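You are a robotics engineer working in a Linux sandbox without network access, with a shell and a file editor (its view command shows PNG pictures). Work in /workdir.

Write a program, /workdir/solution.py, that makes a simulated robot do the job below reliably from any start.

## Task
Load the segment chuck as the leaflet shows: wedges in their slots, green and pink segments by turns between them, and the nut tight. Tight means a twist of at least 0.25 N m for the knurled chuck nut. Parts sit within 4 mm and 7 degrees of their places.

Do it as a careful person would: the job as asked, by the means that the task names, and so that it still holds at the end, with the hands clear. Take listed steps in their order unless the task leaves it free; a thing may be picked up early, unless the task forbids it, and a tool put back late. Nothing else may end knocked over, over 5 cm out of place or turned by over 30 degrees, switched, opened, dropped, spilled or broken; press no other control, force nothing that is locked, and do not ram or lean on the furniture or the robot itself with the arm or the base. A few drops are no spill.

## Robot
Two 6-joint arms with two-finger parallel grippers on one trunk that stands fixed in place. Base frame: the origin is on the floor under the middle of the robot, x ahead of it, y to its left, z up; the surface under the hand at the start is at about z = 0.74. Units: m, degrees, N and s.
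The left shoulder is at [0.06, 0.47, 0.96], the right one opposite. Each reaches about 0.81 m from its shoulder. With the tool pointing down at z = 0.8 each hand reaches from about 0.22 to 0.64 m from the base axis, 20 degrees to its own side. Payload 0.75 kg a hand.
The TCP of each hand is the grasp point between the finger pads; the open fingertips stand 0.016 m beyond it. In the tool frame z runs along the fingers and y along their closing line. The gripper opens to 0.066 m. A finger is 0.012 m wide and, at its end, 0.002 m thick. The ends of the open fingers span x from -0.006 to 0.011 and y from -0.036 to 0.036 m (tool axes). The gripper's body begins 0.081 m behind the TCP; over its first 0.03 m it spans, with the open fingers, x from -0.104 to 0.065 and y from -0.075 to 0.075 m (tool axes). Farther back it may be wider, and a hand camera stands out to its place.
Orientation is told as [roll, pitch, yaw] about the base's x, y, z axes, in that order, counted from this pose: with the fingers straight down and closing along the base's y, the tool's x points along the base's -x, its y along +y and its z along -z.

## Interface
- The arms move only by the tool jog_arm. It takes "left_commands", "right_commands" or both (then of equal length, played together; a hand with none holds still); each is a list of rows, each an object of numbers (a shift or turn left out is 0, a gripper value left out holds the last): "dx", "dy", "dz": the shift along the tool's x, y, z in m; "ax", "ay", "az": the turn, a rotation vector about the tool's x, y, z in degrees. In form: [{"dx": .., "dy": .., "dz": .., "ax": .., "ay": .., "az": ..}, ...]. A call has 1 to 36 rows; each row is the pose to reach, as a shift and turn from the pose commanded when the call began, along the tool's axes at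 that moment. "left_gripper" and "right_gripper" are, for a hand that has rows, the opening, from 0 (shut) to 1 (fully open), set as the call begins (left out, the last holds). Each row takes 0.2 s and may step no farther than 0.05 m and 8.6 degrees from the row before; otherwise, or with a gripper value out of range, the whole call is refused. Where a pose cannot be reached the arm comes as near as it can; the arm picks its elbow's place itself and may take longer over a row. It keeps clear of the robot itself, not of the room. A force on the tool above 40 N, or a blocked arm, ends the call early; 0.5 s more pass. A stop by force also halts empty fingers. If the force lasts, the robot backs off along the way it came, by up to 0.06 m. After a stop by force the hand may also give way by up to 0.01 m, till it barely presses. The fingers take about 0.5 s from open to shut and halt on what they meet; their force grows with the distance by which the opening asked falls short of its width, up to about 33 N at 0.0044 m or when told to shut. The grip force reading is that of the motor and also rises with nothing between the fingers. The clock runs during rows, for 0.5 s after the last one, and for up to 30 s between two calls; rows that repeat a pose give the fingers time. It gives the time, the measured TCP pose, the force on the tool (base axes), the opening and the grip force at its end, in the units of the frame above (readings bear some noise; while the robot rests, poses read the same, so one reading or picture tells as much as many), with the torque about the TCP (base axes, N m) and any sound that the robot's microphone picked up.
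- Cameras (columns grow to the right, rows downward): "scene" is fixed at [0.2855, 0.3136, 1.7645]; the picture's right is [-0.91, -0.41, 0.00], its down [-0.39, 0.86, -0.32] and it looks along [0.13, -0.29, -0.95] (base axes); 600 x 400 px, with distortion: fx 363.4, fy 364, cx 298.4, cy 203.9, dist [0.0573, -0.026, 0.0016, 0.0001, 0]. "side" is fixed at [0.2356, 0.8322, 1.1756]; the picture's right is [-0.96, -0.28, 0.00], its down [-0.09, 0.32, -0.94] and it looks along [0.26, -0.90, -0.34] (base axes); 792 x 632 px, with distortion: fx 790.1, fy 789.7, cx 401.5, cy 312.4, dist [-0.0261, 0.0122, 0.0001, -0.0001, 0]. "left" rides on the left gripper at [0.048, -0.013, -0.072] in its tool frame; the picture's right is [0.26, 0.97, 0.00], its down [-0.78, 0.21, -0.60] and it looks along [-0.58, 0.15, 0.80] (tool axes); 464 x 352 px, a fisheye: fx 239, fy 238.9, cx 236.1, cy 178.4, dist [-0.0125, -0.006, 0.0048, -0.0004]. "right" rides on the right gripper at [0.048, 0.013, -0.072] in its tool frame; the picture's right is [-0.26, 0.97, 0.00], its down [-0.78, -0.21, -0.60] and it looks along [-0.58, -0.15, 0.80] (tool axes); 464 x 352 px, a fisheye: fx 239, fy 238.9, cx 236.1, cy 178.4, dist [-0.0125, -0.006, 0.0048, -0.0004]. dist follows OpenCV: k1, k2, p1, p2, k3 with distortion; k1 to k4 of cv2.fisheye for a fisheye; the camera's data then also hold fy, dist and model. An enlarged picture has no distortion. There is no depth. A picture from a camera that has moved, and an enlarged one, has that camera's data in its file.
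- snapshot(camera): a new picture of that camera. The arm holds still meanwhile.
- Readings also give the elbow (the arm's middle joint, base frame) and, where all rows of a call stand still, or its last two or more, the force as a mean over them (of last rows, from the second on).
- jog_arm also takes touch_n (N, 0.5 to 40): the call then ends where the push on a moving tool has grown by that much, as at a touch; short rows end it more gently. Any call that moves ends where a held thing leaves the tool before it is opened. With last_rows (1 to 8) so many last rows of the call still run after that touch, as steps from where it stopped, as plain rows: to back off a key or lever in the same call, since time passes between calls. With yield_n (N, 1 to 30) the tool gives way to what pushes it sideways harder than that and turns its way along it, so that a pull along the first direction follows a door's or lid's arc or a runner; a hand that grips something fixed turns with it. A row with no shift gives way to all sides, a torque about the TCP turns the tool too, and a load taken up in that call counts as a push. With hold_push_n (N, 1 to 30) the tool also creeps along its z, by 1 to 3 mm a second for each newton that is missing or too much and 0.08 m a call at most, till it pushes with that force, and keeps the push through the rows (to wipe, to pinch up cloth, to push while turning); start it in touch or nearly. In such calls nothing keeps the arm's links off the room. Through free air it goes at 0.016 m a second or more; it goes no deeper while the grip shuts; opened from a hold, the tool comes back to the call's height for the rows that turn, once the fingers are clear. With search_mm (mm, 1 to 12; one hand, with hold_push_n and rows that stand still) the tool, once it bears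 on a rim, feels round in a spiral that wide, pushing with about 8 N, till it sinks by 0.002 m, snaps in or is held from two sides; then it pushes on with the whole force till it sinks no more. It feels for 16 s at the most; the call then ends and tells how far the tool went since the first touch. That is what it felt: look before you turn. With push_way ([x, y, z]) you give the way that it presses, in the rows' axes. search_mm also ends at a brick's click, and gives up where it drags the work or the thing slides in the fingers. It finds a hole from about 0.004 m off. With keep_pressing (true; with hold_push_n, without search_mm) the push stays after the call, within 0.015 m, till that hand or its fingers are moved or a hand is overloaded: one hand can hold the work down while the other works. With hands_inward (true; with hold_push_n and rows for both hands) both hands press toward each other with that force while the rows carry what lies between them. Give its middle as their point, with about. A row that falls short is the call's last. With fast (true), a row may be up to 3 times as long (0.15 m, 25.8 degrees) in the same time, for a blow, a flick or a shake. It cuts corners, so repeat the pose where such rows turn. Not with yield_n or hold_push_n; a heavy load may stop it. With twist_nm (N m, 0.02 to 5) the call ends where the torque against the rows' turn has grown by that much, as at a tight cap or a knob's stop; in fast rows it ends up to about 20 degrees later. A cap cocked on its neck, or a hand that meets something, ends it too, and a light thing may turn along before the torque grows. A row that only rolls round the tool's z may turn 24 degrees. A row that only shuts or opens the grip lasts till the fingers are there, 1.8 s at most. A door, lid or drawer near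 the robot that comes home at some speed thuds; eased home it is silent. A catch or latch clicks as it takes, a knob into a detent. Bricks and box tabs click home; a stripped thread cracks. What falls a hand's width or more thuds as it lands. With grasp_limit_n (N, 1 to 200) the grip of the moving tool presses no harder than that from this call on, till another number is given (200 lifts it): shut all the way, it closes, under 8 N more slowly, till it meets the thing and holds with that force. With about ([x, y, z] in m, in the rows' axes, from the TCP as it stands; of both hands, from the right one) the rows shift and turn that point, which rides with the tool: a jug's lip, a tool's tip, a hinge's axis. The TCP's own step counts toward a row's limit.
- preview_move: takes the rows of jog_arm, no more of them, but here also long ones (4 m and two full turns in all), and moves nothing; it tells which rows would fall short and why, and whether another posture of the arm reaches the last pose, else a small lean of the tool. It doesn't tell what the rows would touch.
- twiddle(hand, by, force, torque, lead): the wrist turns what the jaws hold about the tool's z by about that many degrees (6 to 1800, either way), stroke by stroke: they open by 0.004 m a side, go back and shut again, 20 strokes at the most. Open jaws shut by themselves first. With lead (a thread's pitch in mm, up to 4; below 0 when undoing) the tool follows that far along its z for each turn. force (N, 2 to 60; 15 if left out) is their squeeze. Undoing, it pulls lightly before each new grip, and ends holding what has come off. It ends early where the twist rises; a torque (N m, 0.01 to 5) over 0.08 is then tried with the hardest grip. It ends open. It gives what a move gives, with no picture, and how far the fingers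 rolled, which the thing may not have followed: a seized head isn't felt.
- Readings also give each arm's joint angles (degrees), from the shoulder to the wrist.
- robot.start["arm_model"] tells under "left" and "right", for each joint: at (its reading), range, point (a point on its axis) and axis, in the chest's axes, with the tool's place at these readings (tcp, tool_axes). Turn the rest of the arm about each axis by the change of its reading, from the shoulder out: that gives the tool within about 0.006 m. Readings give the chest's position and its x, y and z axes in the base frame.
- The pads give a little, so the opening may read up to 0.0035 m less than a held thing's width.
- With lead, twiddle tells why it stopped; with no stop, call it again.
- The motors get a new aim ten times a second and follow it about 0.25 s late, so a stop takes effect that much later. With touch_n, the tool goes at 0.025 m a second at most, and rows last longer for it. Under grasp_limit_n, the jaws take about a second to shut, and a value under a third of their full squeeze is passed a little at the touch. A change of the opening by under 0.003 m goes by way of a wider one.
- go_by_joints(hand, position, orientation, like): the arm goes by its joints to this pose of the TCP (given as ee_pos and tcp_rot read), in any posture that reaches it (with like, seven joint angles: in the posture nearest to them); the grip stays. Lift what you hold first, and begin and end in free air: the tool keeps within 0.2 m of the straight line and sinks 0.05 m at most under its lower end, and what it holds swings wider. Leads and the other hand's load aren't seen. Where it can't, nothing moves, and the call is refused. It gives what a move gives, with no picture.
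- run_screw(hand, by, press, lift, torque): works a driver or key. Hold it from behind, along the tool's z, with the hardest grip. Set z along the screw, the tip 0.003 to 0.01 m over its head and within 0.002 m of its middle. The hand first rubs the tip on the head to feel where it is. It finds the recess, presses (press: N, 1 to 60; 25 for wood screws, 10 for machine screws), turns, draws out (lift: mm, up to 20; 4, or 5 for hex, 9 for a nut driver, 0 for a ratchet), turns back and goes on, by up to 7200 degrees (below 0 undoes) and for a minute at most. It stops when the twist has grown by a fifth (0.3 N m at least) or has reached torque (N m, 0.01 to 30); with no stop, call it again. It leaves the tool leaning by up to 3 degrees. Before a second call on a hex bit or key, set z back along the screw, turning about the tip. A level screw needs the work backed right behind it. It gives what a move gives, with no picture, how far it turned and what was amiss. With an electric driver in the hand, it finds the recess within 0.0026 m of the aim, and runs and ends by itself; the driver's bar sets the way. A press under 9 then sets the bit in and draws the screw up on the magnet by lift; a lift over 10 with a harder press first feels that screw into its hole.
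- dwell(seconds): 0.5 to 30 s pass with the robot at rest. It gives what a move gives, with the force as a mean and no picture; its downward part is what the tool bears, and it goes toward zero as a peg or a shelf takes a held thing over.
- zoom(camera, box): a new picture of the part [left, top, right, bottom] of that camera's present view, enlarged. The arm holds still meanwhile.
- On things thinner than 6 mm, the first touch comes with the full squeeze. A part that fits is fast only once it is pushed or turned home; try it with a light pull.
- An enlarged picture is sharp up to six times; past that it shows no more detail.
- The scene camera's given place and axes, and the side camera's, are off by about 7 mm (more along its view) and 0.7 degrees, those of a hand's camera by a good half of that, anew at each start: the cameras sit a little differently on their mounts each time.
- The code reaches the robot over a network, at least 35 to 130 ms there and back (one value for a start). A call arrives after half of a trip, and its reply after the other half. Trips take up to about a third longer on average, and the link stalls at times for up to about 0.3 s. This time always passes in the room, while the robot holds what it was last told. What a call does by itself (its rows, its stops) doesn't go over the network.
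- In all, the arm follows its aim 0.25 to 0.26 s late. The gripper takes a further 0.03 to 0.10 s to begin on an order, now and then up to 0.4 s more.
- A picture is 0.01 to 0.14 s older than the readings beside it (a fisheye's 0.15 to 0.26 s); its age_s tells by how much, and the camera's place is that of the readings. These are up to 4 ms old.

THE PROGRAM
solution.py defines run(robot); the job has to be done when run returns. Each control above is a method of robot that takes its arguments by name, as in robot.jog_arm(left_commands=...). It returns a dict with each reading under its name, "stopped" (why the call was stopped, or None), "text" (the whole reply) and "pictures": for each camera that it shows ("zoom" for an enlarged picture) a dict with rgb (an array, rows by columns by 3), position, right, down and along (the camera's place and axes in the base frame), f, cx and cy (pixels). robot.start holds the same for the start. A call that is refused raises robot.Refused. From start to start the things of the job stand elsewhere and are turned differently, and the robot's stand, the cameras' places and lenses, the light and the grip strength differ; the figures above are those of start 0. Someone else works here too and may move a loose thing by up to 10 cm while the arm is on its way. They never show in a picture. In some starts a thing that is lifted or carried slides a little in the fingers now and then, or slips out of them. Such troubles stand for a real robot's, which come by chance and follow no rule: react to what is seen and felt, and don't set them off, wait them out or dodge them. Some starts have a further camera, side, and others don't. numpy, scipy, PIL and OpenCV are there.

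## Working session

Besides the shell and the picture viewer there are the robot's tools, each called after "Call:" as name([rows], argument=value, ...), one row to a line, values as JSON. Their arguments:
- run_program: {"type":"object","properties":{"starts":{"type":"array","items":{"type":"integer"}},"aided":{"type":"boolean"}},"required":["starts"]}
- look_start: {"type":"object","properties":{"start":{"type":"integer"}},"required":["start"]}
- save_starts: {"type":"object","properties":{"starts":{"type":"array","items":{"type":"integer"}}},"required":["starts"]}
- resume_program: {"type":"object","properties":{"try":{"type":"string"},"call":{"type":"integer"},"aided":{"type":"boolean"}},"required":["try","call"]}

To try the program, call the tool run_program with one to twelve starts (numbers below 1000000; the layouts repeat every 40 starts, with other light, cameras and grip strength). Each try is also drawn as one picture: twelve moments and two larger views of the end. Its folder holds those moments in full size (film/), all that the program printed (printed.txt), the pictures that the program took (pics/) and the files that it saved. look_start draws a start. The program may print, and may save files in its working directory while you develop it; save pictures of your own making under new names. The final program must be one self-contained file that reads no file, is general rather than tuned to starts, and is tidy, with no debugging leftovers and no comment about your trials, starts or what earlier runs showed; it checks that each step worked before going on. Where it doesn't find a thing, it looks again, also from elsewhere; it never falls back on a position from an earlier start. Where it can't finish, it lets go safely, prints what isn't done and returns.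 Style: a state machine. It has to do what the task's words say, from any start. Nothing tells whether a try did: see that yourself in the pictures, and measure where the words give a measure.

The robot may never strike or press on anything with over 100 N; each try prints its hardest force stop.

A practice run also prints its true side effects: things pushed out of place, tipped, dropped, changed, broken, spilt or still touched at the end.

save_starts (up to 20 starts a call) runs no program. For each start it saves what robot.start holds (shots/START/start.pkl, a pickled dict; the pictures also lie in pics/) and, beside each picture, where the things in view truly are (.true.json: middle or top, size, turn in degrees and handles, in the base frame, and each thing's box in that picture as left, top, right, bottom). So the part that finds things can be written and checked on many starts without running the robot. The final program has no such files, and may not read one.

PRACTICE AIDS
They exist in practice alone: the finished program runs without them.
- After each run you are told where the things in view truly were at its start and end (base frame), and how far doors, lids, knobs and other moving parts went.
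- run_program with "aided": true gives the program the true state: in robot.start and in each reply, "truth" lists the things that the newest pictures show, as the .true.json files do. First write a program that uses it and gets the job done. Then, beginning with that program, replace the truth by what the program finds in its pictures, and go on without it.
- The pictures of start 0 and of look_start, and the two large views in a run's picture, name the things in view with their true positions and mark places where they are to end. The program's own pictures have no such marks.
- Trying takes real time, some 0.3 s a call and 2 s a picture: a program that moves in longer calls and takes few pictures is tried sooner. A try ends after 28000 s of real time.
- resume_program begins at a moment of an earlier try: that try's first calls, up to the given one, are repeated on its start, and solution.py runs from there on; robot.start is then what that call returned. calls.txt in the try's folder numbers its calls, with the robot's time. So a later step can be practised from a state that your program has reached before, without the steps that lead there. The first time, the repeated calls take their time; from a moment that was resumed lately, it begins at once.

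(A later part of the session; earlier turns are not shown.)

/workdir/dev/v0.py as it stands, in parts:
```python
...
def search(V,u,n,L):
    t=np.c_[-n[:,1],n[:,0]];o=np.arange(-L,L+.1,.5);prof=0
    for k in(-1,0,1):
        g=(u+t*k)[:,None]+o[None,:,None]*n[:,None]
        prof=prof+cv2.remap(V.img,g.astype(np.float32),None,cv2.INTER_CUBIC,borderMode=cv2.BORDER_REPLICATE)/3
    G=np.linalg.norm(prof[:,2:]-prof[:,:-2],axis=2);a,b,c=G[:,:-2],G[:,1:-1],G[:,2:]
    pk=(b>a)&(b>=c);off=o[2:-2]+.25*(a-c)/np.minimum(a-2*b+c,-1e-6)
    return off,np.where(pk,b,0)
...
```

Call:
run_program(starts=[40,41,53,63], aided=true)

```text
start 40: the program ran to its end; ended at 1118 s after 499 calls; force stops 0; side effects: none; picture: runs/011_start40/film.png
truly, at the start (base frame, m): chuck body middle [0.514, -0.072, 0.787], turned -78.0 degrees; brass wedge middle [0.609, -0.229, 0.755], turned -8.0 degrees; coarse grinding segment middle [0.564, 0.107, 0.782], turned 49.0 degrees; brass wedge middle [0.549, -0.29, 0.755], turned 63.0 degrees; fine grinding segment middle [0.42, 0.099, 0.782], turned -175.0 degrees; brass wedge middle [0.607, -0.374, 0.755], turned -11.0 degrees; coarse grinding segment middle [0.646, 0.234, 0.782], turned 171.0 degrees; brass wedge middle [0.462, -0.237, 0.755], turned -76.0 degrees; fine grinding segment middle [0.573, 0.205, 0.782], turned -137.0 degrees; brass wedge middle [0.45, -0.312, 0.755], turned -11.0 degrees; coarse grinding segment middle [0.622, 0.363, 0.782], turned 153.0 degrees; brass wedge middle [0.324, -0.273, 0.755], turned -10.0 degrees; fine grinding segment middle [0.435, 0.316, 0.782], turned -93.0 degrees; clamp plate middle [0.361, 0.225, 0.753], turned 177.0 degrees; thrust collar middle [0.34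, -0.158, 0.744], turned 49.0 degrees; knurled chuck nut middle [0.436, -0.393, 0.749], turned 60.0 degrees
truly, at the end (base frame, m): chuck body middle [0.358, 0.008, 0.787], turned -82.0 degrees; brass wedge middle [0.348, 0.071, 0.771], turned 98.0 degrees; coarse grinding segment middle [0.434, 0.017, 0.798], turned 8.0 degrees; brass wedge middle [0.417, -0.017, 0.771], turned -22.0 degrees; fine grinding segment middle [0.386, 0.079, 0.798], turned 68.0 degrees; brass wedge middle [0.409, 0.047, 0.771], turned 37.0 degrees; coarse grinding segment middle [0.31, 0.068, 0.798], turned 129.0 degrees; brass wedge middle [0.367, -0.055, 0.771], turned -82.0 degrees; fine grinding segment middle [0.282, -0.004, 0.798], turned -172.0 degrees; brass wedge middle [0.298, 0.031, 0.771], turned 158.0 degrees; coarse grinding segment middle [0.328, -0.064, 0.798], turned -112.0 degrees; brass wedge middle [0.308, -0.032, 0.771], turned -142.0 degrees; fine grinding segment middle [0.405, -0.053, 0.798], turned -52.0 degrees; clamp plate middle [0.357, 0.008, 0.799], turned 84.0 degrees; thrust collar middle [0.357, 0.008, 0.816], turned -3.0 degrees; knurled chuck nut middle [0.358, 0.008, 0.836], turned -51.0 degrees
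['stops so far: 2', 'fingers rolled: 362.0', 'strokes: 6']
TW 1109.6 [357.53   6.7  816.07] [ 57.23  55.71  46.82   2.36  81.38 170.88] {'stopped': None, 't': 1109.6, 'stops so far': 2, 'fingers rolled': 215.0, 'strokes': 5, 'pictures': {}} ['stops so far: 2', 'fingers rolled: 215.0', 'strokes: 5']

start 41: the program ran to its end; ended at 961 s after 405 calls; force stops 4, the hardest at 46 N; side effects: sc nut is still touched; picture: runs/011_start41/film.png
truly, at the start (base frame, m): chuck body middle [0.411, 0.049, 0.787], turned -140.0 degrees; brass wedge middle [0.537, -0.132, 0.755], turned -158.0 degrees; coarse grinding segment middle [0.528, 0.222, 0.782], turned -90.0 degrees; brass wedge middle [0.522, -0.195, 0.755], turned 5.0 degrees; fine grinding segment middle [0.395, 0.255, 0.782], turned -167.0 degrees; brass wedge middle [0.595, -0.293, 0.755], turned -13.0 degrees; coarse grinding segment middle [0.529, 0.29, 0.782], turned 180.0 degrees; brass wedge middle [0.411, -0.134, 0.755], turned -1.0 degrees; fine grinding segment middle [0.293, 0.243, 0.782], turned 167.0 degrees; brass wedge middle [0.373, -0.208, 0.755], turned -68.0 degrees; coarse grinding segment middle [0.522, 0.392, 0.782], turned -153.0 degrees; brass wedge middle [0.467, -0.29, 0.755], turned -148.0 degrees; fine grinding segment middle [0.423, 0.382, 0.782], turned -167.0 degrees; clamp plate middle [0.3, 0.425, 0.753], turned -27.0 degrees; thrust collar middle [0.469, -0.385, 0.744], turned -14.0 degrees; knurled chuck nut middle [0.271, -0.228, 0.749], turned 66.0 degrees
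truly, at the end (base frame, m): chuck body middle [0.352, -0.006, 0.787], turned -143.0 degrees; brass wedge middle [0.301, -0.044, 0.771], turned -143.0 degrees; coarse grinding segment middle [0.306, 0.056, 0.798], turned 128.0 degrees; brass wedge middle [0.403, 0.032, 0.771], turned 36.0 degrees; fine grinding segment middle [0.399, -0.066, 0.798], turned -53.0 degrees; brass wedge middle [0.344, 0.058, 0.771], turned 97.0 degrees; coarse grinding segment middle [0.322, -0.077, 0.798], turned -113.0 degrees; brass wedge middle [0.411, -0.03, 0.771], turned -23.0 degrees; fine grinding segment middle [0.384, 0.065, 0.798], turned 66.0 degrees; brass wedge middle [0.36, -0.068, 0.771], turned -83.0 degrees; coarse grinding segment middle [0.429, 0.004, 0.798], turned 7.0 degrees; brass wedge middle [0.293, 0.019, 0.771], turned 157.0 degrees; fine grinding segment middle [0.275, -0.016, 0.798], turned -173.0 degrees; clamp plate middle [0.351, -0.006, 0.799], turned 90.0 degrees; thrust collar middle [0.351, -0.006, 0.816], turned -90.0 degrees; knurled chuck nut middle [0.352, -0.006, 0.832], turned -93.0 degrees
orce on the tool passed its limit at 43 N (the readings are from after the stop); the commanded pose is now the measured one
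the right arm stopped in row 9 (right hand): the force on the tool passed its limit at 43 N (the readings are from after the stop); the commanded pose is now the measured one

start 53: the program ran to its end; ended at 925 s after 554 calls; force stops 0; side effects: none; picture: runs/011_start53/film.png
truly, at the start (base frame, m): chuck body middle [0.435, 0.004, 0.787], turned 168.0 degrees; brass wedge middle [0.484, -0.206, 0.755], turned -3.0 degrees; coarse grinding segment middle [0.535, 0.192, 0.782], turned -159.0 degrees; brass wedge middle [0.525, -0.29, 0.755], turned -25.0 degrees; fine grinding segment middle [0.392, 0.214, 0.782], turned 148.0 degrees; brass wedge middle [0.594, -0.357, 0.755], turned 24.0 degrees; coarse grinding segment middle [0.62, 0.281, 0.782], turned -169.0 degrees; brass wedge middle [0.313, -0.179, 0.755], turned 6.0 degrees; fine grinding segment middle [0.457, 0.301, 0.782], turned 7.0 degrees; brass wedge middle [0.449, -0.283, 0.755], turned -50.0 degrees; coarse grinding segment middle [0.621, 0.37, 0.782], turned -164.0 degrees; brass wedge middle [0.374, -0.24, 0.755], turned 30.0 degrees; fine grinding segment middle [0.405, 0.428, 0.782], turned 176.0 degrees; clamp plate middle [0.277, 0.328, 0.753], turned -108.0 degrees; thrust collar middle [0.571, -0.189, 0.744], turned -178.0 degrees; knurled chuck nut middle [0.339, -0.35, 0.749], turned 79.0 degrees
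truly, at the end (base frame, m): chuck body middle [0.359, -0.002, 0.787], turned 167.0 degrees; brass wedge middle [0.341, 0.059, 0.771], turned 107.0 degrees; coarse grinding segment middle [0.433, 0.02, 0.798], turned 18.0 degrees; brass wedge middle [0.422, -0.016, 0.771], turned -12.0 degrees; fine grinding segment middle [0.286, -0.026, 0.798], turned -163.0 degrees; brass wedge middle [0.403, 0.045, 0.771], turned 46.0 degrees; coarse grinding segment middle [0.342, -0.078, 0.798], turned -104.0 degrees; brass wedge middle [0.378, -0.062, 0.771], turned -73.0 degrees; fine grinding segment middle [0.417, -0.054, 0.798], turned -42.0 degrees; brass wedge middle [0.316, -0.049, 0.771], turned -132.0 degrees; coarse grinding segment middle [0.303, 0.051, 0.798], turned 137.0 degrees; brass wedge middle [0.297, 0.013, 0.771], turned 167.0 degrees; fine grinding segment middle [0.377, 0.073, 0.798], turned 76.0 degrees; clamp plate middle [0.359, -0.002, 0.799], turned 77.0 degrees; thrust collar middle [0.359, -0.001, 0.816], turned -147.0 degrees; knurled chuck nut middle [0.359, -0.002, 0.84], turned 177.0 degrees
{}} ['fingers rolled: 212.0', 'strokes: 4']
TW 916.0 [362.99   4.   866.47] [ 57.59  47.9   51.95   1.06  77.84 -33.51] {'stopped': 'the grip shut on nothing', 't': 916.0, 'fingers rolled': 0.0, 'strokes': 0, 'pictures': {}} ['fingers rolled: 0.0', 'strokes: 0', 'stopped: the grip shut on nothing']

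start 63: the program ran to its end; ended at 417 s after 249 calls; force stops 0; side effects: sc segment4 is still touched; picture: runs/011_start63/film.png
truly, at the start (base frame, m): chuck body middle [0.546, -0.062, 0.787], turned -84.0 degrees; brass wedge middle [0.603, -0.256, 0.755], turned -27.0 degrees; coarse grinding segment middle [0.661, 0.132, 0.782], turned 178.0 degrees; brass wedge middle [0.678, -0.27, 0.755], turned 2.0 degrees; fine grinding segment middle [0.496, 0.148, 0.782], turned 151.0 degrees; brass wedge middle [0.64, -0.438, 0.755], turned 14.0 degrees; coarse grinding segment middle [0.566, 0.211, 0.782], turned 166.0 degrees; brass wedge middle [0.393, -0.224, 0.755], turned 14.0 degrees; fine grinding segment middle [0.501, 0.234, 0.782], turned 178.0 degrees; brass wedge middle [0.501, -0.335, 0.755], turned -45.0 degrees; coarse grinding segment middle [0.682, 0.269, 0.782], turned -159.0 degrees; brass wedge middle [0.605, -0.344, 0.755], turned -34.0 degrees; fine grinding segment middle [0.567, 0.344, 0.782], turned 86.0 degrees; clamp plate middle [0.35, 0.182, 0.753], turned 38.0 degrees; thrust collar middle [0.692, -0.17, 0.744], turned -16.0 degrees; knurled chuck nut middle [0.381, -0.332, 0.749], turned 99.0 degrees
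truly, at the end (base frame, m): chuck body middle [0.35, -0.002, 0.787], turned -88.0 degrees; brass wedge middle [0.404, 0.031, 0.771], turned 32.0 degrees; coarse grinding segment middle [0.661, 0.132, 0.782], turned 178.0 degrees; brass wedge middle [0.349, 0.062, 0.771], turned 91.0 degrees; fine grinding segment middle [0.496, 0.148, 0.782], turned 151.0 degrees; brass wedge middle [0.407, -0.033, 0.771], turned -28.0 degrees; coarse grinding segment middle [0.309, 0.062, 0.798], turned 122.0 degrees; brass wedge middle [0.352, -0.066, 0.771], turned -87.0 degrees; fine grinding segment middle [0.501, 0.234, 0.782], turned 178.0 degrees; brass wedge middle [0.296, -0.035, 0.771], turned -149.0 degrees; coarse grinding segment middle [0.313, -0.071, 0.799], turned -119.0 degrees; brass wedge middle [0.293, 0.028, 0.771], turned 152.0 degrees; fine grinding segment middle [0.567, 0.344, 0.782], turned 86.0 degrees; clamp plate middle [0.35, 0.182, 0.753], turned 38.0 degrees; thrust collar middle [0.692, -0.17, 0.744], turned -16.0 degrees; knurled chuck nut middle [0.381, -0.332, 0.749], turned 99.0 degrees
the left arm fell short
```

```bash
cd /workdir; cat > dev/summ.py <<'E'
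import re,sys
for run in sys.argv[1:]:
    out=[];cur=None
    for l in open(f'/workdir/runs/{run}/out.txt'):
        if l.startswith('== '):
            st=l.split()[1];t=float(l.split()[2][2:])
            if st=='take':
                m=re.search(r"\('(\w)\w+', '(\w\w)\w*', .*?\]\), (None|\('\w+', (\d)\)), 'lean', (\d+)",l)
                out.append(f"\n {t:.0f} {l.split()[3]} {m[1]} {m[2]}{m[4] or '-'} L{m[5]}" if len(out)%1==5 else f"| {t:.0f} {m[1]}.{m[2]}{m[4] or '-'} L{m[5]}")
            elif st not in('plan','seat'): out.append(st.upper()[:4]+(f'@{t:.0f}' if st in('tighten','inspect','finish') else ''))
        elif l.startswith('  home'): out.append('h' if 'True' in l else 'H!')
        elif 'SLID' in l: out.append('s')
        elif l.startswith('  retry'): out.append('R')
        elif l[0] not in ' T': out.append('['+l.strip()[:70]+']')
    print(run,' '.join(out))
E
python3 dev/summ.py 011_start{40,41,53,63}; for s in 40 41 53; do grep -A40 "== tighten" runs/011_start$s/out.txt | grep "TW\|!!\|mv" | sed "s/{.*}//" | cut -c1-330 | head -12; echo; done
```

```text
011_start40 SURV CALI | 32 l.pi- L0 SET_ s | 64 r.ch- L16 DRAG [the right arm stopped in row 5 (right hand): the arm was blocked; the ] RECO SURV | 94 r.ch- L16 DRAG [the right arm stopped in row 5 (right hand): the arm was blocked; the ] RECO SURV | 120 l.ch- L8 DRAG SURV | 152 r.we5 L0 h | 192 r.we0 L0 h | 223 r.we4 L0 h | 270 r.we1 L16 s h | 314 r.we2 L24 h | 348 r.we3 L24 H! s h | 399 l.gr1 L24 h | 447 l.gr5 L8 s s h | 504 l.gr3 L16 h | 546 l.pi2 L8 h | 586 l.pi4 L16 h | 617 l.pi0 L24 h | 662 l.pl0 L8 h | 696 r.co0 L16 h | 740 r.nu0 L0 TIGH@772
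011_start41 SURV CALI | 32 r.ch- L8 DRAG SURV | 60 r.we1 L0 h | 90 r.we0 L8 h | 125 r.we5 L0 h | 160 r.we2 L8 s h | 191 r.we3 L24 h | 228 r.we4 L24 h | 266 l.gr4 L8 h | 308 l.gr2 L16 h | 347 l.gr0 L24 h | 388 l.pi3 L8 h | 430 l.pi5 L8 h | 461 l.pi- L0 SET_ | 496 r.pi1 L24 h | 537 l.pl0 L8 h | 578 r.co0 L16 h | 624 r.nu0 L0 TIGH@652 [the right arm stopped in row 3 (right hand): the force on the tool pas] RECO SURV [the right arm stopped in row 5 (right hand): the force on the tool pas] RECO SURV [the right arm stopped in row 6 (right hand): the force on the tool pas] RECO SURV [the right arm stopped in row 9 (right hand): the force on the tool pas]
011_start53 SURV CALI | 32 r.ch- L16 DRAG SURV | 64 r.we1 L0 h | 95 r.we2 L0 h | 126 r.we0 L0 h | 166 r.we3 L16 s h | 195 r.we5 L16 s H! s h | 248 r.we4 L16 h | 278 l.gr5 L8 h | 321 l.gr3 L8 H! s H! s s H! s s s SET_ s | 413 l.gr3 L16 h | 440 l.gr1 L24 h | 482 l.pi4 L8 h | 515 l.pi0 L8 H! H! H! SET_ | 598 l.pi0 L8 h | 629 l.pi- L0 SET_ | 655 r.pi2 L24 h | 696 l.pl0 L8 h | 735 r.co0 L16 s h | 790 r.nu0 L0 TIGH@816
011_start63 SURV CALI | 32 r.ch- L16 DRAG SURV | 66 l.ch- L8 DRAG SURV | 96 r.we0 L0 s s h | 130 r.we5 L0 h | 171 r.we4 L8 s h | 212 r.we1 L16 s h | 247 r.we2 L24 h | 283 r.we3 L24 h | 333 l.gr3 L8 h | 374 l.gr5 L40 s [the left arm fell short] RECO
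TW 837.7 [359.53  11.42 846.81] [ 57.69  53.7   44.77   1.31  83.57 146.94]  ['stops so far: 2', 'fingers rolled: 308.0', 'strokes: 5']
TW 903.2 [358.54  10.32 848.  ] [ 57.53  53.15  45.52   1.74  83.64 146.93]  ['stops so far: 2', 'fingers rolled: 92.0', 'strokes: 3']
TW 966.0 [357.65  11.34 841.8 ] [ 57.36  53.15  46.71   2.51  82.01 146.58]  ['stops so far: 2', 'fingers rolled: 51.0', 'strokes: 3']
TW 1042.2 [357.32  10.18 839.05] [ 57.24  54.19  45.26   2.8   83.51 153.2 ]  ['stops so far: 2', 'fingers rolled: 362.0', 'strokes: 6']
TW 1109.6 [357.53   6.7  816.07] [ 57.23  55.71  46.82   2.36  81.38 170.88]  ['stops so far: 2', 'fingers rolled: 215.0', 'strokes: 5']
    mv c497 8r to [357.8   5.4 124.2] err [ 0.1 -1.3 -1.9] dq [ 0.  -2.6 -4.6 -0.   7.2  0.2] eq [-0.02  0.29 -0.18 -0.17  0.36  0.27] F [1.3, 3.1, -1.1] g 65.9
    mv c499 25r to [ 228.1 -635.1  249.1] err [-2.5  4.9 -1.4] dq [-102.1  -74.6   83.1   -2.   -13.8 -171.3] eq [ 0.6  -1.04  1.13 -0.22 -0.19  0.62] F [-1.6, 2.1, -1.9] g 65.9

TW 718.8 [357.56   4.18 853.49] [ 57.9   48.77  52.73   0.4   77.8  150.62]  ['fingers rolled: 661.0', 'strokes: 8']
TW 783.5 [357.02   3.71 839.1 ] [ 57.84  49.81  53.39   0.68  76.51 147.68]  ['fingers rolled: 280.0', 'strokes: 7']
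TW 845.6 [356.55   4.26 825.96] [ 57.93  51.15  53.38   0.69  75.56 145.06]  ['fingers rolled: 376.0', 'strokes: 7']
TW 910.9 [354.74   1.6  811.37] [ 57.62  50.87  56.83   1.55  71.8  153.74]  ['fingers rolled: 550.0', 'strokes: 4']
  !! call 398 the arm has no room for the strokes []
TW 951.0 [358.42   2.97 811.61] [ 57.58  52.08  54.4    1.02  73.44 160.79]  ['fingers rolled: 183.0', 'strokes: 5', 'stopped: the arm has no room for the strokes']
    mv c400 8r to [355.5  -3.2  83. ] err [ -2.9  -6.1 -38.5] dq [ 0.  -3.2 -3.7 -0.   6.9  0. ] eq [-0.05  3.2   1.44 -0.11 -1.83  0.65] F [3.7, 6.2, -31.3] g 35.9
  !! call 402 stopped in row 3 (right hand): the force on the tool passed its limit at 46 N (the readings are from after the stop); the commanded pose is now the measured one []
  !! call 403 stopped in row 5 (right hand): the force on the tool passed its limit at 43 N (the readings are from after the stop); the commanded pose is now the measured one []
  !! call 404 stopped in row 6 (right hand): the force on the tool passed its limit at 43 N (the readings are from after the stop); the commanded pose is now the measured one []
  !! call 405 stopped in row 9 (right hand): the force on the tool passed its limit at 43 N (the readings are from after the stop); the commanded pose is now the measured one []

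TW 879.1 [359.36   4.79 861.88] [ 57.84  47.95  52.79   1.31  77.12 146.67]  ['fingers rolled: 212.0', 'strokes: 4']
  !! call 550 the grip shut on nothing []
TW 916.0 [362.99   4.   866.47] [ 57.59  47.9   51.95   1.06  77.84 -33.51]  ['fingers rolled: 0.0', 'strokes: 0', 'stopped: the grip shut on nothing']
    mv c552 8r to [361.5   3.2 171.5] err [-1.4 -1.  -5. ] dq [ 0.  -1.4 -6.9 -0.   8.3  0.1] eq [ 0.05  0.68 -0.31  0.05  0.63 -0.08] F [1.4, 0.9, -1.7] g 0.0
    mv c554 25r to [ 226.6 -634.4  245.2] err [-3.   5.3 -4.3] dq [-103.8  -69.    81.3   -0.7  -13.4   34. ] eq [ 0.25 -1.15  1.78  0.17 -0.89 -0.42] F [-1.0, 1.7, -0.4] g 0.0
```

```bash
cd /workdir && wc -l src/* dev/*.py && ls runs
```

```text
    86 src/a_geom.py
   220 src/b_shapes.py
   210 src/c_view.py
    55 src/d_kin.py
   235 src/e_arm.py
   121 src/f_bench.py
    78 src/g_look.py
   263 src/h_plan.py
   251 src/k_job.py
    28 dev/armdata.py
    41 dev/base0.py
     6 dev/build.py
    15 dev/cams.py
    39 dev/e1.py
    22 dev/e2.py
    35 dev/e3.py
    20 dev/e4.py
    23 dev/e5.py
    49 dev/finger.py
    89 dev/geo.py
   120 dev/hooks.py
    18 dev/joints.py
    17 dev/ld.py
     8 dev/lk.py
    11 dev/mont.py
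    26 dev/simplan.py
    15 dev/summ.py
    22 dev/t.py
    21 dev/torq.py
    20 dev/truth_survey.py
    81 dev/v0.py
  2245 total
003_start0
004_start17
005_start1
005_start10
006_start16
006_start24
006_start28
006_start6
007_start40
007_start41
007_start53
007_start63
008_start41
008_start53
010_start40
010_start41
010_start53
010_start63
011_start40
011_start41
011_start53
011_start63
```

```bash
cd /workdir && cat src/a_geom.py src/b_shapes.py src/d_kin.py
```

```text
import itertools
from collections import namedtuple
from functools import cached_property, lru_cache

import cv2
import numpy as np
from scipy.optimize import linear_sum_assignment
from scipy.spatial.transform import Rotation

MM = 1e-3
DEG = np.pi / 180
UP = np.array([0.0, 0.0, 1.0])
TABLE_Z = 0.74


# ---------------------------------------------------------------- poses

def rot(vector):
    return cv2.Rodrigues(np.asarray(vector, float))[0]


def rot_vector(R):
    return Rotation.from_matrix(R).as_rotvec()


def pose(p=(0, 0, 0), R=None):
    T = np.eye(4)
    T[:3, 3] = p
    if R is not None:
        T[:3, :3] = R
    return T


def flat_pose(x, y, yaw=0.0, z=TABLE_Z):
    return pose((x, y, z), rot(UP * yaw))


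def inverse(T):
    return np.linalg.inv(T)


def apply(T, points):
    return np.asarray(points) @ T[:3, :3].T + T[:3, 3]


def shifted(T, shift):
    T = T.copy()
    T[..., :3, 3] += shift
    return T


def nudged(T, step):
    """T after a shift and a turn (six numbers) along its own axes."""
    return T @ pose(step[:3], rot(step[3:]))


def difference(A, B):
    """The step along A's axes that leads from A to B."""
    D = inverse(A) @ B
    return np.r_[D[:3, 3], rot_vector(D[:3, :3])]


def blend(A, B, share):
    return nudged(A, difference(A, B) * share)


def yaw_of(T):
    return np.arctan2(T[1, 0], T[0, 0])


def norm(v):
    return np.linalg.norm(v, axis=-1)


def unit(v):
    return v / np.maximum(norm(v), 1e-12)[..., None]


def wrap(angle, period=2 * np.pi):
    return (angle + period / 2) % period - period / 2


def heading(angle):
    return np.stack([np.cos(angle), np.sin(angle), 0 * angle], -1)


# ---------------------------------------------------------------- shapes

class Shape:
    """A thing's visible edges and the convex solids that it is made of, in its own frame."""

    def __init__(self, spacing):
        self.spacing = spacing
        self.edges = np.zeros((0, 14))   # point, direction, two face normals, chamfer, rounded
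        self.cylinders = []              # radius, bottom, top
        self.solids = []                 # face normals, face offsets, corners
        self.basin = None                # inner radius, height of a rim round a hollow

    def add_edge(self, a, b, face_a, face_b, chamfer=0.0, rounded=False):
        count = max(1, round(norm(b - a) / self.spacing))
        points = a + np.outer((np.arange(count) + 0.5) / count, b - a)
        rest = np.r_[unit(b - a), face_a, face_b, chamfer, rounded]
        self.edges = np.r_[self.edges, np.c_[points, np.tile(rest, (count, 1))]]

    def add_circle(self, radius, z, flat, side, chamfer=0.0):
        """flat is +1 for a top edge, 0 for a foot; side is +1 for an outer wall, -1 for a bore."""
        count = max(20, round(2 * np.pi * radius / self.spacing))
        angles = np.arange(count) * 2 * np.pi / count
        out = heading(angles)
        face = np.tile(UP * flat, (count, 1)) if flat else out * side
        self.edges = np.r_[self.edges, np.c_[out * radius + UP * z, heading(angles + np.pi / 2), face,
                                             out * side, np.full(count, chamfer), np.zeros(count)]]

    def add_solid(self, low, high):
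        """The solid between two level polygons that run anticlockwise; gives its side normals."""
        sides = unit(np.cross(np.roll(low, -1, 0) - low, high - low))
        normals = np.r_[sides, [UP, -UP]]
        offsets = np.r_[(sides * low).sum(1), high[0, 2], -low[0, 2]]
        self.solids.append((normals, offsets, np.r_[low, high]))
        return sides

    def add_prism(self, outline, bottom, top, chamfer=0.0, sides=None, floor=False):
        low, high = (np.c_[outline, np.full(len(outline), z)] for z in (bottom, top))
        normals = self.add_solid(low, high)
        for i in range(len(low)) if sides is None else sides:
            j = (i + 1) % len(low)
            self.add_edge(high[i], high[j], UP, normals[i], chamfer)
            self.add_edge(low[i], low[j], normals[i] if floor else -UP, normals[i], 0 if floor else chamfer)
            if not floor:
                rounded = normals[i - 1] @ normals[i] > 0.9
                self.add_edge(low[i], high[i], normals[i - 1], normals[i], 0 if rounded else chamfer, rounded)

    def add_cylinder(self, radius, bottom, top, chamfer, solid=True):
        self.add_circle(radius, top, 1, 1, chamfer)
        self.add_circle(radius, bottom, 0, 1)
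        self.cylinders.append((radius, bottom, top - chamfer))
        if solid:
            ring = heading(np.arange(20) * np.pi / 10) * radius
            self.add_solid(ring + UP * bottom, ring + UP * top)

    @cached_property
    def corners(self):
        ring = heading(np.arange(36) * 10 * DEG) * CHUCK_RADIUS
        rim = [ring, ring + UP * RIM_TOP] if self.basin else []
        return np.concatenate([solid[2] for solid in self.solids] + rim)

    @cached_property
    def middle(self):
        return (self.corners.min(0) + self.corners.max(0)) / 2

    @cached_property
    def radius(self):
        return norm(self.corners - self.middle).max()

    def facing_edges(self, eye):
        """Points, directions and, on the outline, outward normals of the edges that face the eye."""
        E = self.edges
        points, along, a, b, chamfer = E[:, :3], E[:, 3:6], E[:, 6:9], E[:, 9:12], E[:, 12:13]
        sight = unit(eye - points)
        sees_a, sees_b = (a * sight).sum(1) > 0, (b * sight).sum(1) > 0
        outline = sees_a ^ sees_b
        keep = np.where(E[:, 13] > 0, outline, sees_a | sees_b)
        out = unit(np.cross(along, sight))
        out *= np.sign((out * (a + b)).sum(1))[:, None]
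        share = np.where(outline, (out * (a - b)).sum(1) > 0, 0.5)[:, None]
        points = points - chamfer * (share * b + (1 - share) * a)
        found = [np.c_[points, along, out * (outline | ((a * b).sum(1) > 0.999))[:, None]][keep]]
        for radius, bottom, top in self.cylinders:
            if norm(eye[:2]) > radius:
                for sign in (-1, 1):
                    side = heading(np.arctan2(eye[1], eye[0]) + sign * np.arccos(radius / norm(eye[:2])))
                    zs = np.arange(bottom + self.spacing / 2, top, self.spacing)
                    found.append(np.c_[side * radius + np.outer(zs, UP), np.tile(np.r_[UP, side], (len(zs), 1))])
        found = np.concatenate(found)
        return found[:, :3], found[:, 3:6], found[:, 6:]

    def hides(self, points, eye, margin):
        """Which points the shape, grown by the margin, hides from the eye."""
        sight = unit(eye - points)
        reach = norm(eye - points)
        start = points + sight * 1.5 * MM
        hidden = np.zeros(len(points), bool)
        for normals, offsets, _ in self.solids:
            slope = sight @ normals.T
            t = (offsets + margin - start @ normals.T) / np.where(abs(slope) < 1e-9, 1e-9, slope)
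            hidden |= np.where(slope < 0, t, 0).max(1) < np.minimum(np.where(slope >= 0, t, 9).min(1), reach)
        if self.basin:
            inner, top = self.basin
            rise = np.maximum(sight[:, 2], 1e-6)
            at_top = norm((start + sight * ((top - start[:, 2]) / rise)[:, None])[:, :2])
            inside = norm(points[:, :2]) < inner + MM
            beyond = norm(points[:, :2]) > CHUCK_RADIUS + MM
            hidden |= (points[:, 2] < top - 3 * MM) & np.where(inside, at_top > inner + MM,
                                                               beyond & (at_top < CHUCK_RADIUS))
        return hidden

    def distance(self, points):
        """A lower bound of each point's distance from the shape; below zero inside it."""
        gaps = [(points @ normals.T - offsets).max(1) for normals, offsets, _ in self.solids]
        if self.basin:
            inner, top = self.basin
            radius = norm(points[:, :2])
            gaps.append(np.max([inner - radius, radius - CHUCK_RADIUS, points[:, 2] - top], 0))
            gaps.append(np.maximum(radius - CHUCK_RADIUS, points[:, 2] - FLOOR))
        return np.min(gaps, 0)


FINGERTIP = 0.016
CHUCK_RADIUS = 0.100
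FLOOR, STAR_TOP, RIM_TOP, STUD_TOP = 0.0163, 0.0283, 0.038, 0.094
HEIGHT = {"chuck": STUD_TOP, "wedge": 0.030, "green": 0.085, "pink": 0.085,
          "plate": 0.026, "collar": 0.009, "nut": 0.019}


def chuck_shape():
    shape = Shape(3.5 * MM)
    shape.add_cylinder(CHUCK_RADIUS, MM, RIM_TOP, 2 * MM, solid=False)
    shape.add_circle(0.092, RIM_TOP, 1, -1, 1.6 * MM)
    shape.add_circle(0.092, FLOOR, 0, -1)
    shape.basin = (0.092, RIM_TOP)
    hub = []
    for k in range(6):
        this, following = (rot(UP * n * np.pi / 3)[:2, :2] for n in (k, k + 1))
        land = [this @ (0.0377, 0.0077), this @ (0.0668, 0.0115),
                following @ (0.0668, -0.0115), following @ (0.0377, -0.0077)]
        shape.add_prism(land, FLOOR, STAR_TOP, sides=range(3), floor=True)
        hub += [this @ (0.0377, -0.0077), land[0]]
    shape.add_prism(hub, FLOOR, STAR_TOP, sides=range(0, 12, 2), floor=True)
    shape.add_cylinder(0.0059, STAR_TOP, STUD_TOP, MM)
    return shape


def wedge_shape():
    shape = Shape(2.5 * MM)
    shape.add_prism([(-0.0255, -0.0065), (0.0255, -0.0133), (0.0255, 0.0133), (-0.0255, 0.0065)],
                    0, HEIGHT["wedge"], 0.4 * MM)
    return shape


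def segment_shape():
    shape = Shape(3 * MM)
    angles = np.linspace(-1, 1, 9) * np.arcsin(0.032 / 0.088)
    arc = heading(angles)[:, :2] * 0.088 + (0.0131 - 0.088, 0)
    shape.add_prism([(-0.0131, -0.0237), *arc, (-0.0131, 0.0237)], 0, HEIGHT["green"], 0.5 * MM)
    return shape


def ring_shape(steps, bore, spacing):
    shape = Shape(spacing)
    for radius, bottom, top in steps:
        shape.add_cylinder(radius, bottom, top, 0.8 * MM)
    shape.add_circle(bore, steps[-1][2], 1, -1, 0.8 * MM)
    return shape


def finger_outline(side, rise):
    """A finger's section so far behind its tip; side is the sign of its y, and y = 0 is the pad."""
    near, far = 0.0079 + 0.211 * rise, -0.0022 - 0.33 * rise
    low, high = sorted((side * (0.0003 + 0.09 * rise), side * (0.0019 + 0.407 * rise)))
    return np.array([(x, y, FINGERTIP - rise) for x, y in ((far, low), (near, low), (near, high), (far, high))])


def finger_shape(side):
    shape = Shape(1.5 * MM)
    tip, middle = finger_outline(side, 0.0), finger_outline(side, 0.04)
    normals = shape.add_solid(finger_outline(side, 0.055), tip)
    for i in range(4):
        shape.add_edge(tip[i], tip[(i + 1) % 4], UP, normals[i], rounded=True)
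        shape.add_edge(tip[i], middle[i], normals[i - 1], normals[i], rounded=True)
    root = finger_outline(side, 0.06) + np.outer((-1, 1, 1, -1), (0.007, 0, 0)) + UP * 0.014
    shape.add_solid(root - UP * 0.05, root)
    return shape


SHAPES = {
    "chuck": chuck_shape(), "wedge": wedge_shape(), "green": segment_shape(), "pink": segment_shape(),
    "plate": ring_shape([(0.056, 0.0004, 0.008), (0.019, 0.008, 0.026)], 0.0063, 3 * MM),
    "collar": ring_shape([(0.015, 0.0004, 0.009)], 0.0064, 1.5 * MM),
    "nut": ring_shape([(0.0212, 0.006, 0.019)], 0.0061, 2 * MM),
}
FINGERS = {side: finger_shape(side) for side in (-1, 1)}


class Body:
    """A shape at a pose."""

    def __init__(self, kind, T, shape=None):
        self.kind = kind
        self.T = T
        self.shape = shape or SHAPES[kind]

    @property
    def middle(self):
        return apply(self.T, self.shape.middle)

    def at(self, T):
        return Body(self.kind, T, self.shape)

    def distance(self, points):
        return self.shape.distance(apply(inverse(self.T), points))


def finger_bodies(tool, gap):
    return [Body("finger", tool @ pose((0, side * gap / 2, 0)), FINGERS[side]) for side in (-1, 1)]


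# ---------------------------------------------------------------- kinematics

class Chain:
    """An arm's six joints. Angles are in radians, signed so that both arms share one formula."""

    def __init__(self, model, chest):
        self.signs = np.where([1, 0, 0, 1, 0, 1], np.sign(model["axis"][0][2]), 1)
        points = np.array(model["point"]) + chest
        self.shoulder = points[1]
        upper = points[3] - points[1]
        self.upper = norm(upper)
        forward = np.cross(model["axis"][1], UP)
        self.bend = np.arctan2(upper @ forward, upper[2]) - model["at"][1] * DEG
        self.fore = norm(points[5] - points[3])
        self.hand = norm(np.array(model["tcp"]) + chest - points[5])
        self.limits = np.sort(np.delete(model["range"], 2, 0) * self.signs[:, None], 1) * DEG

    def forward(self, q, with_axes=False):
        y = np.array([0.0, 1.0, 0.0])
        base = rot(UP * q[0])
        elbow = self.shoulder + base @ rot(y * (q[1] + self.bend)) @ UP * self.upper
        fore = base @ rot(y * (q[1] + q[2]))
        wrist = elbow + fore[:, 2] * self.fore
        rolled = fore @ rot(UP * q[3])
        R = rolled @ rot(y * q[4]) @ rot(UP * q[5])
        T = pose(wrist + R[:, 2] * self.hand, R)
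        if not with_axes:
            return T
        axes = np.array([UP, base[:, 1], base[:, 1], fore[:, 2], rolled[:, 1], R[:, 2]])
        return T, axes, np.array([self.shoulder, self.shoulder, elbow, wrist, wrist, wrist])

    def jacobian(self, q):
        """The tool's step (see nudged) for each joint's turn."""
        T, axes, points = self.forward(q, True)
        return np.r_[T[:3, :3].T @ np.cross(axes, T[:3, 3] - points).T, T[:3, :3].T @ axes.T]

    def solve(self, T):
        """Joint angles for tool poses (..., 4, 4), elbow up, and the stretch that is left at the elbow (m)."""
        arm = T[..., :3, 3] - self.hand * T[..., :3, 2] - self.shoulder
        q0 = np.arctan2(arm[..., 1], arm[..., 0])
        length = norm(arm)
        slack = self.upper + self.fore - length
        length = np.minimum(length, self.upper + self.fore - 1e-5)
        slope = np.arctan2(norm(arm[..., :2]), arm[..., 2])
        square = self.upper ** 2 - self.fore ** 2
        upper = slope - np.arccos(np.clip((length ** 2 + square) / (2 * length * self.upper), -1, 1))
        fore = slope + np.arccos(np.clip((length ** 2 - square) / (2 * length * self.fore), -1, 1))
        out = heading(q0)
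        c, s = np.cos(fore)[..., None], np.sin(fore)[..., None]
        W = np.stack([c * out - s * UP, heading(q0 + np.pi / 2), s * out + c * UP], -2) @ T[..., :3, :3]
        q = np.stack([q0, upper - self.bend, fore - upper + self.bend, np.arctan2(W[..., 1, 2], W[..., 0, 2]),
                      np.arccos(np.clip(W[..., 2, 2], -1, 1)), np.arctan2(W[..., 2, 1], -W[..., 2, 0])], -1)
        return q, slack
```

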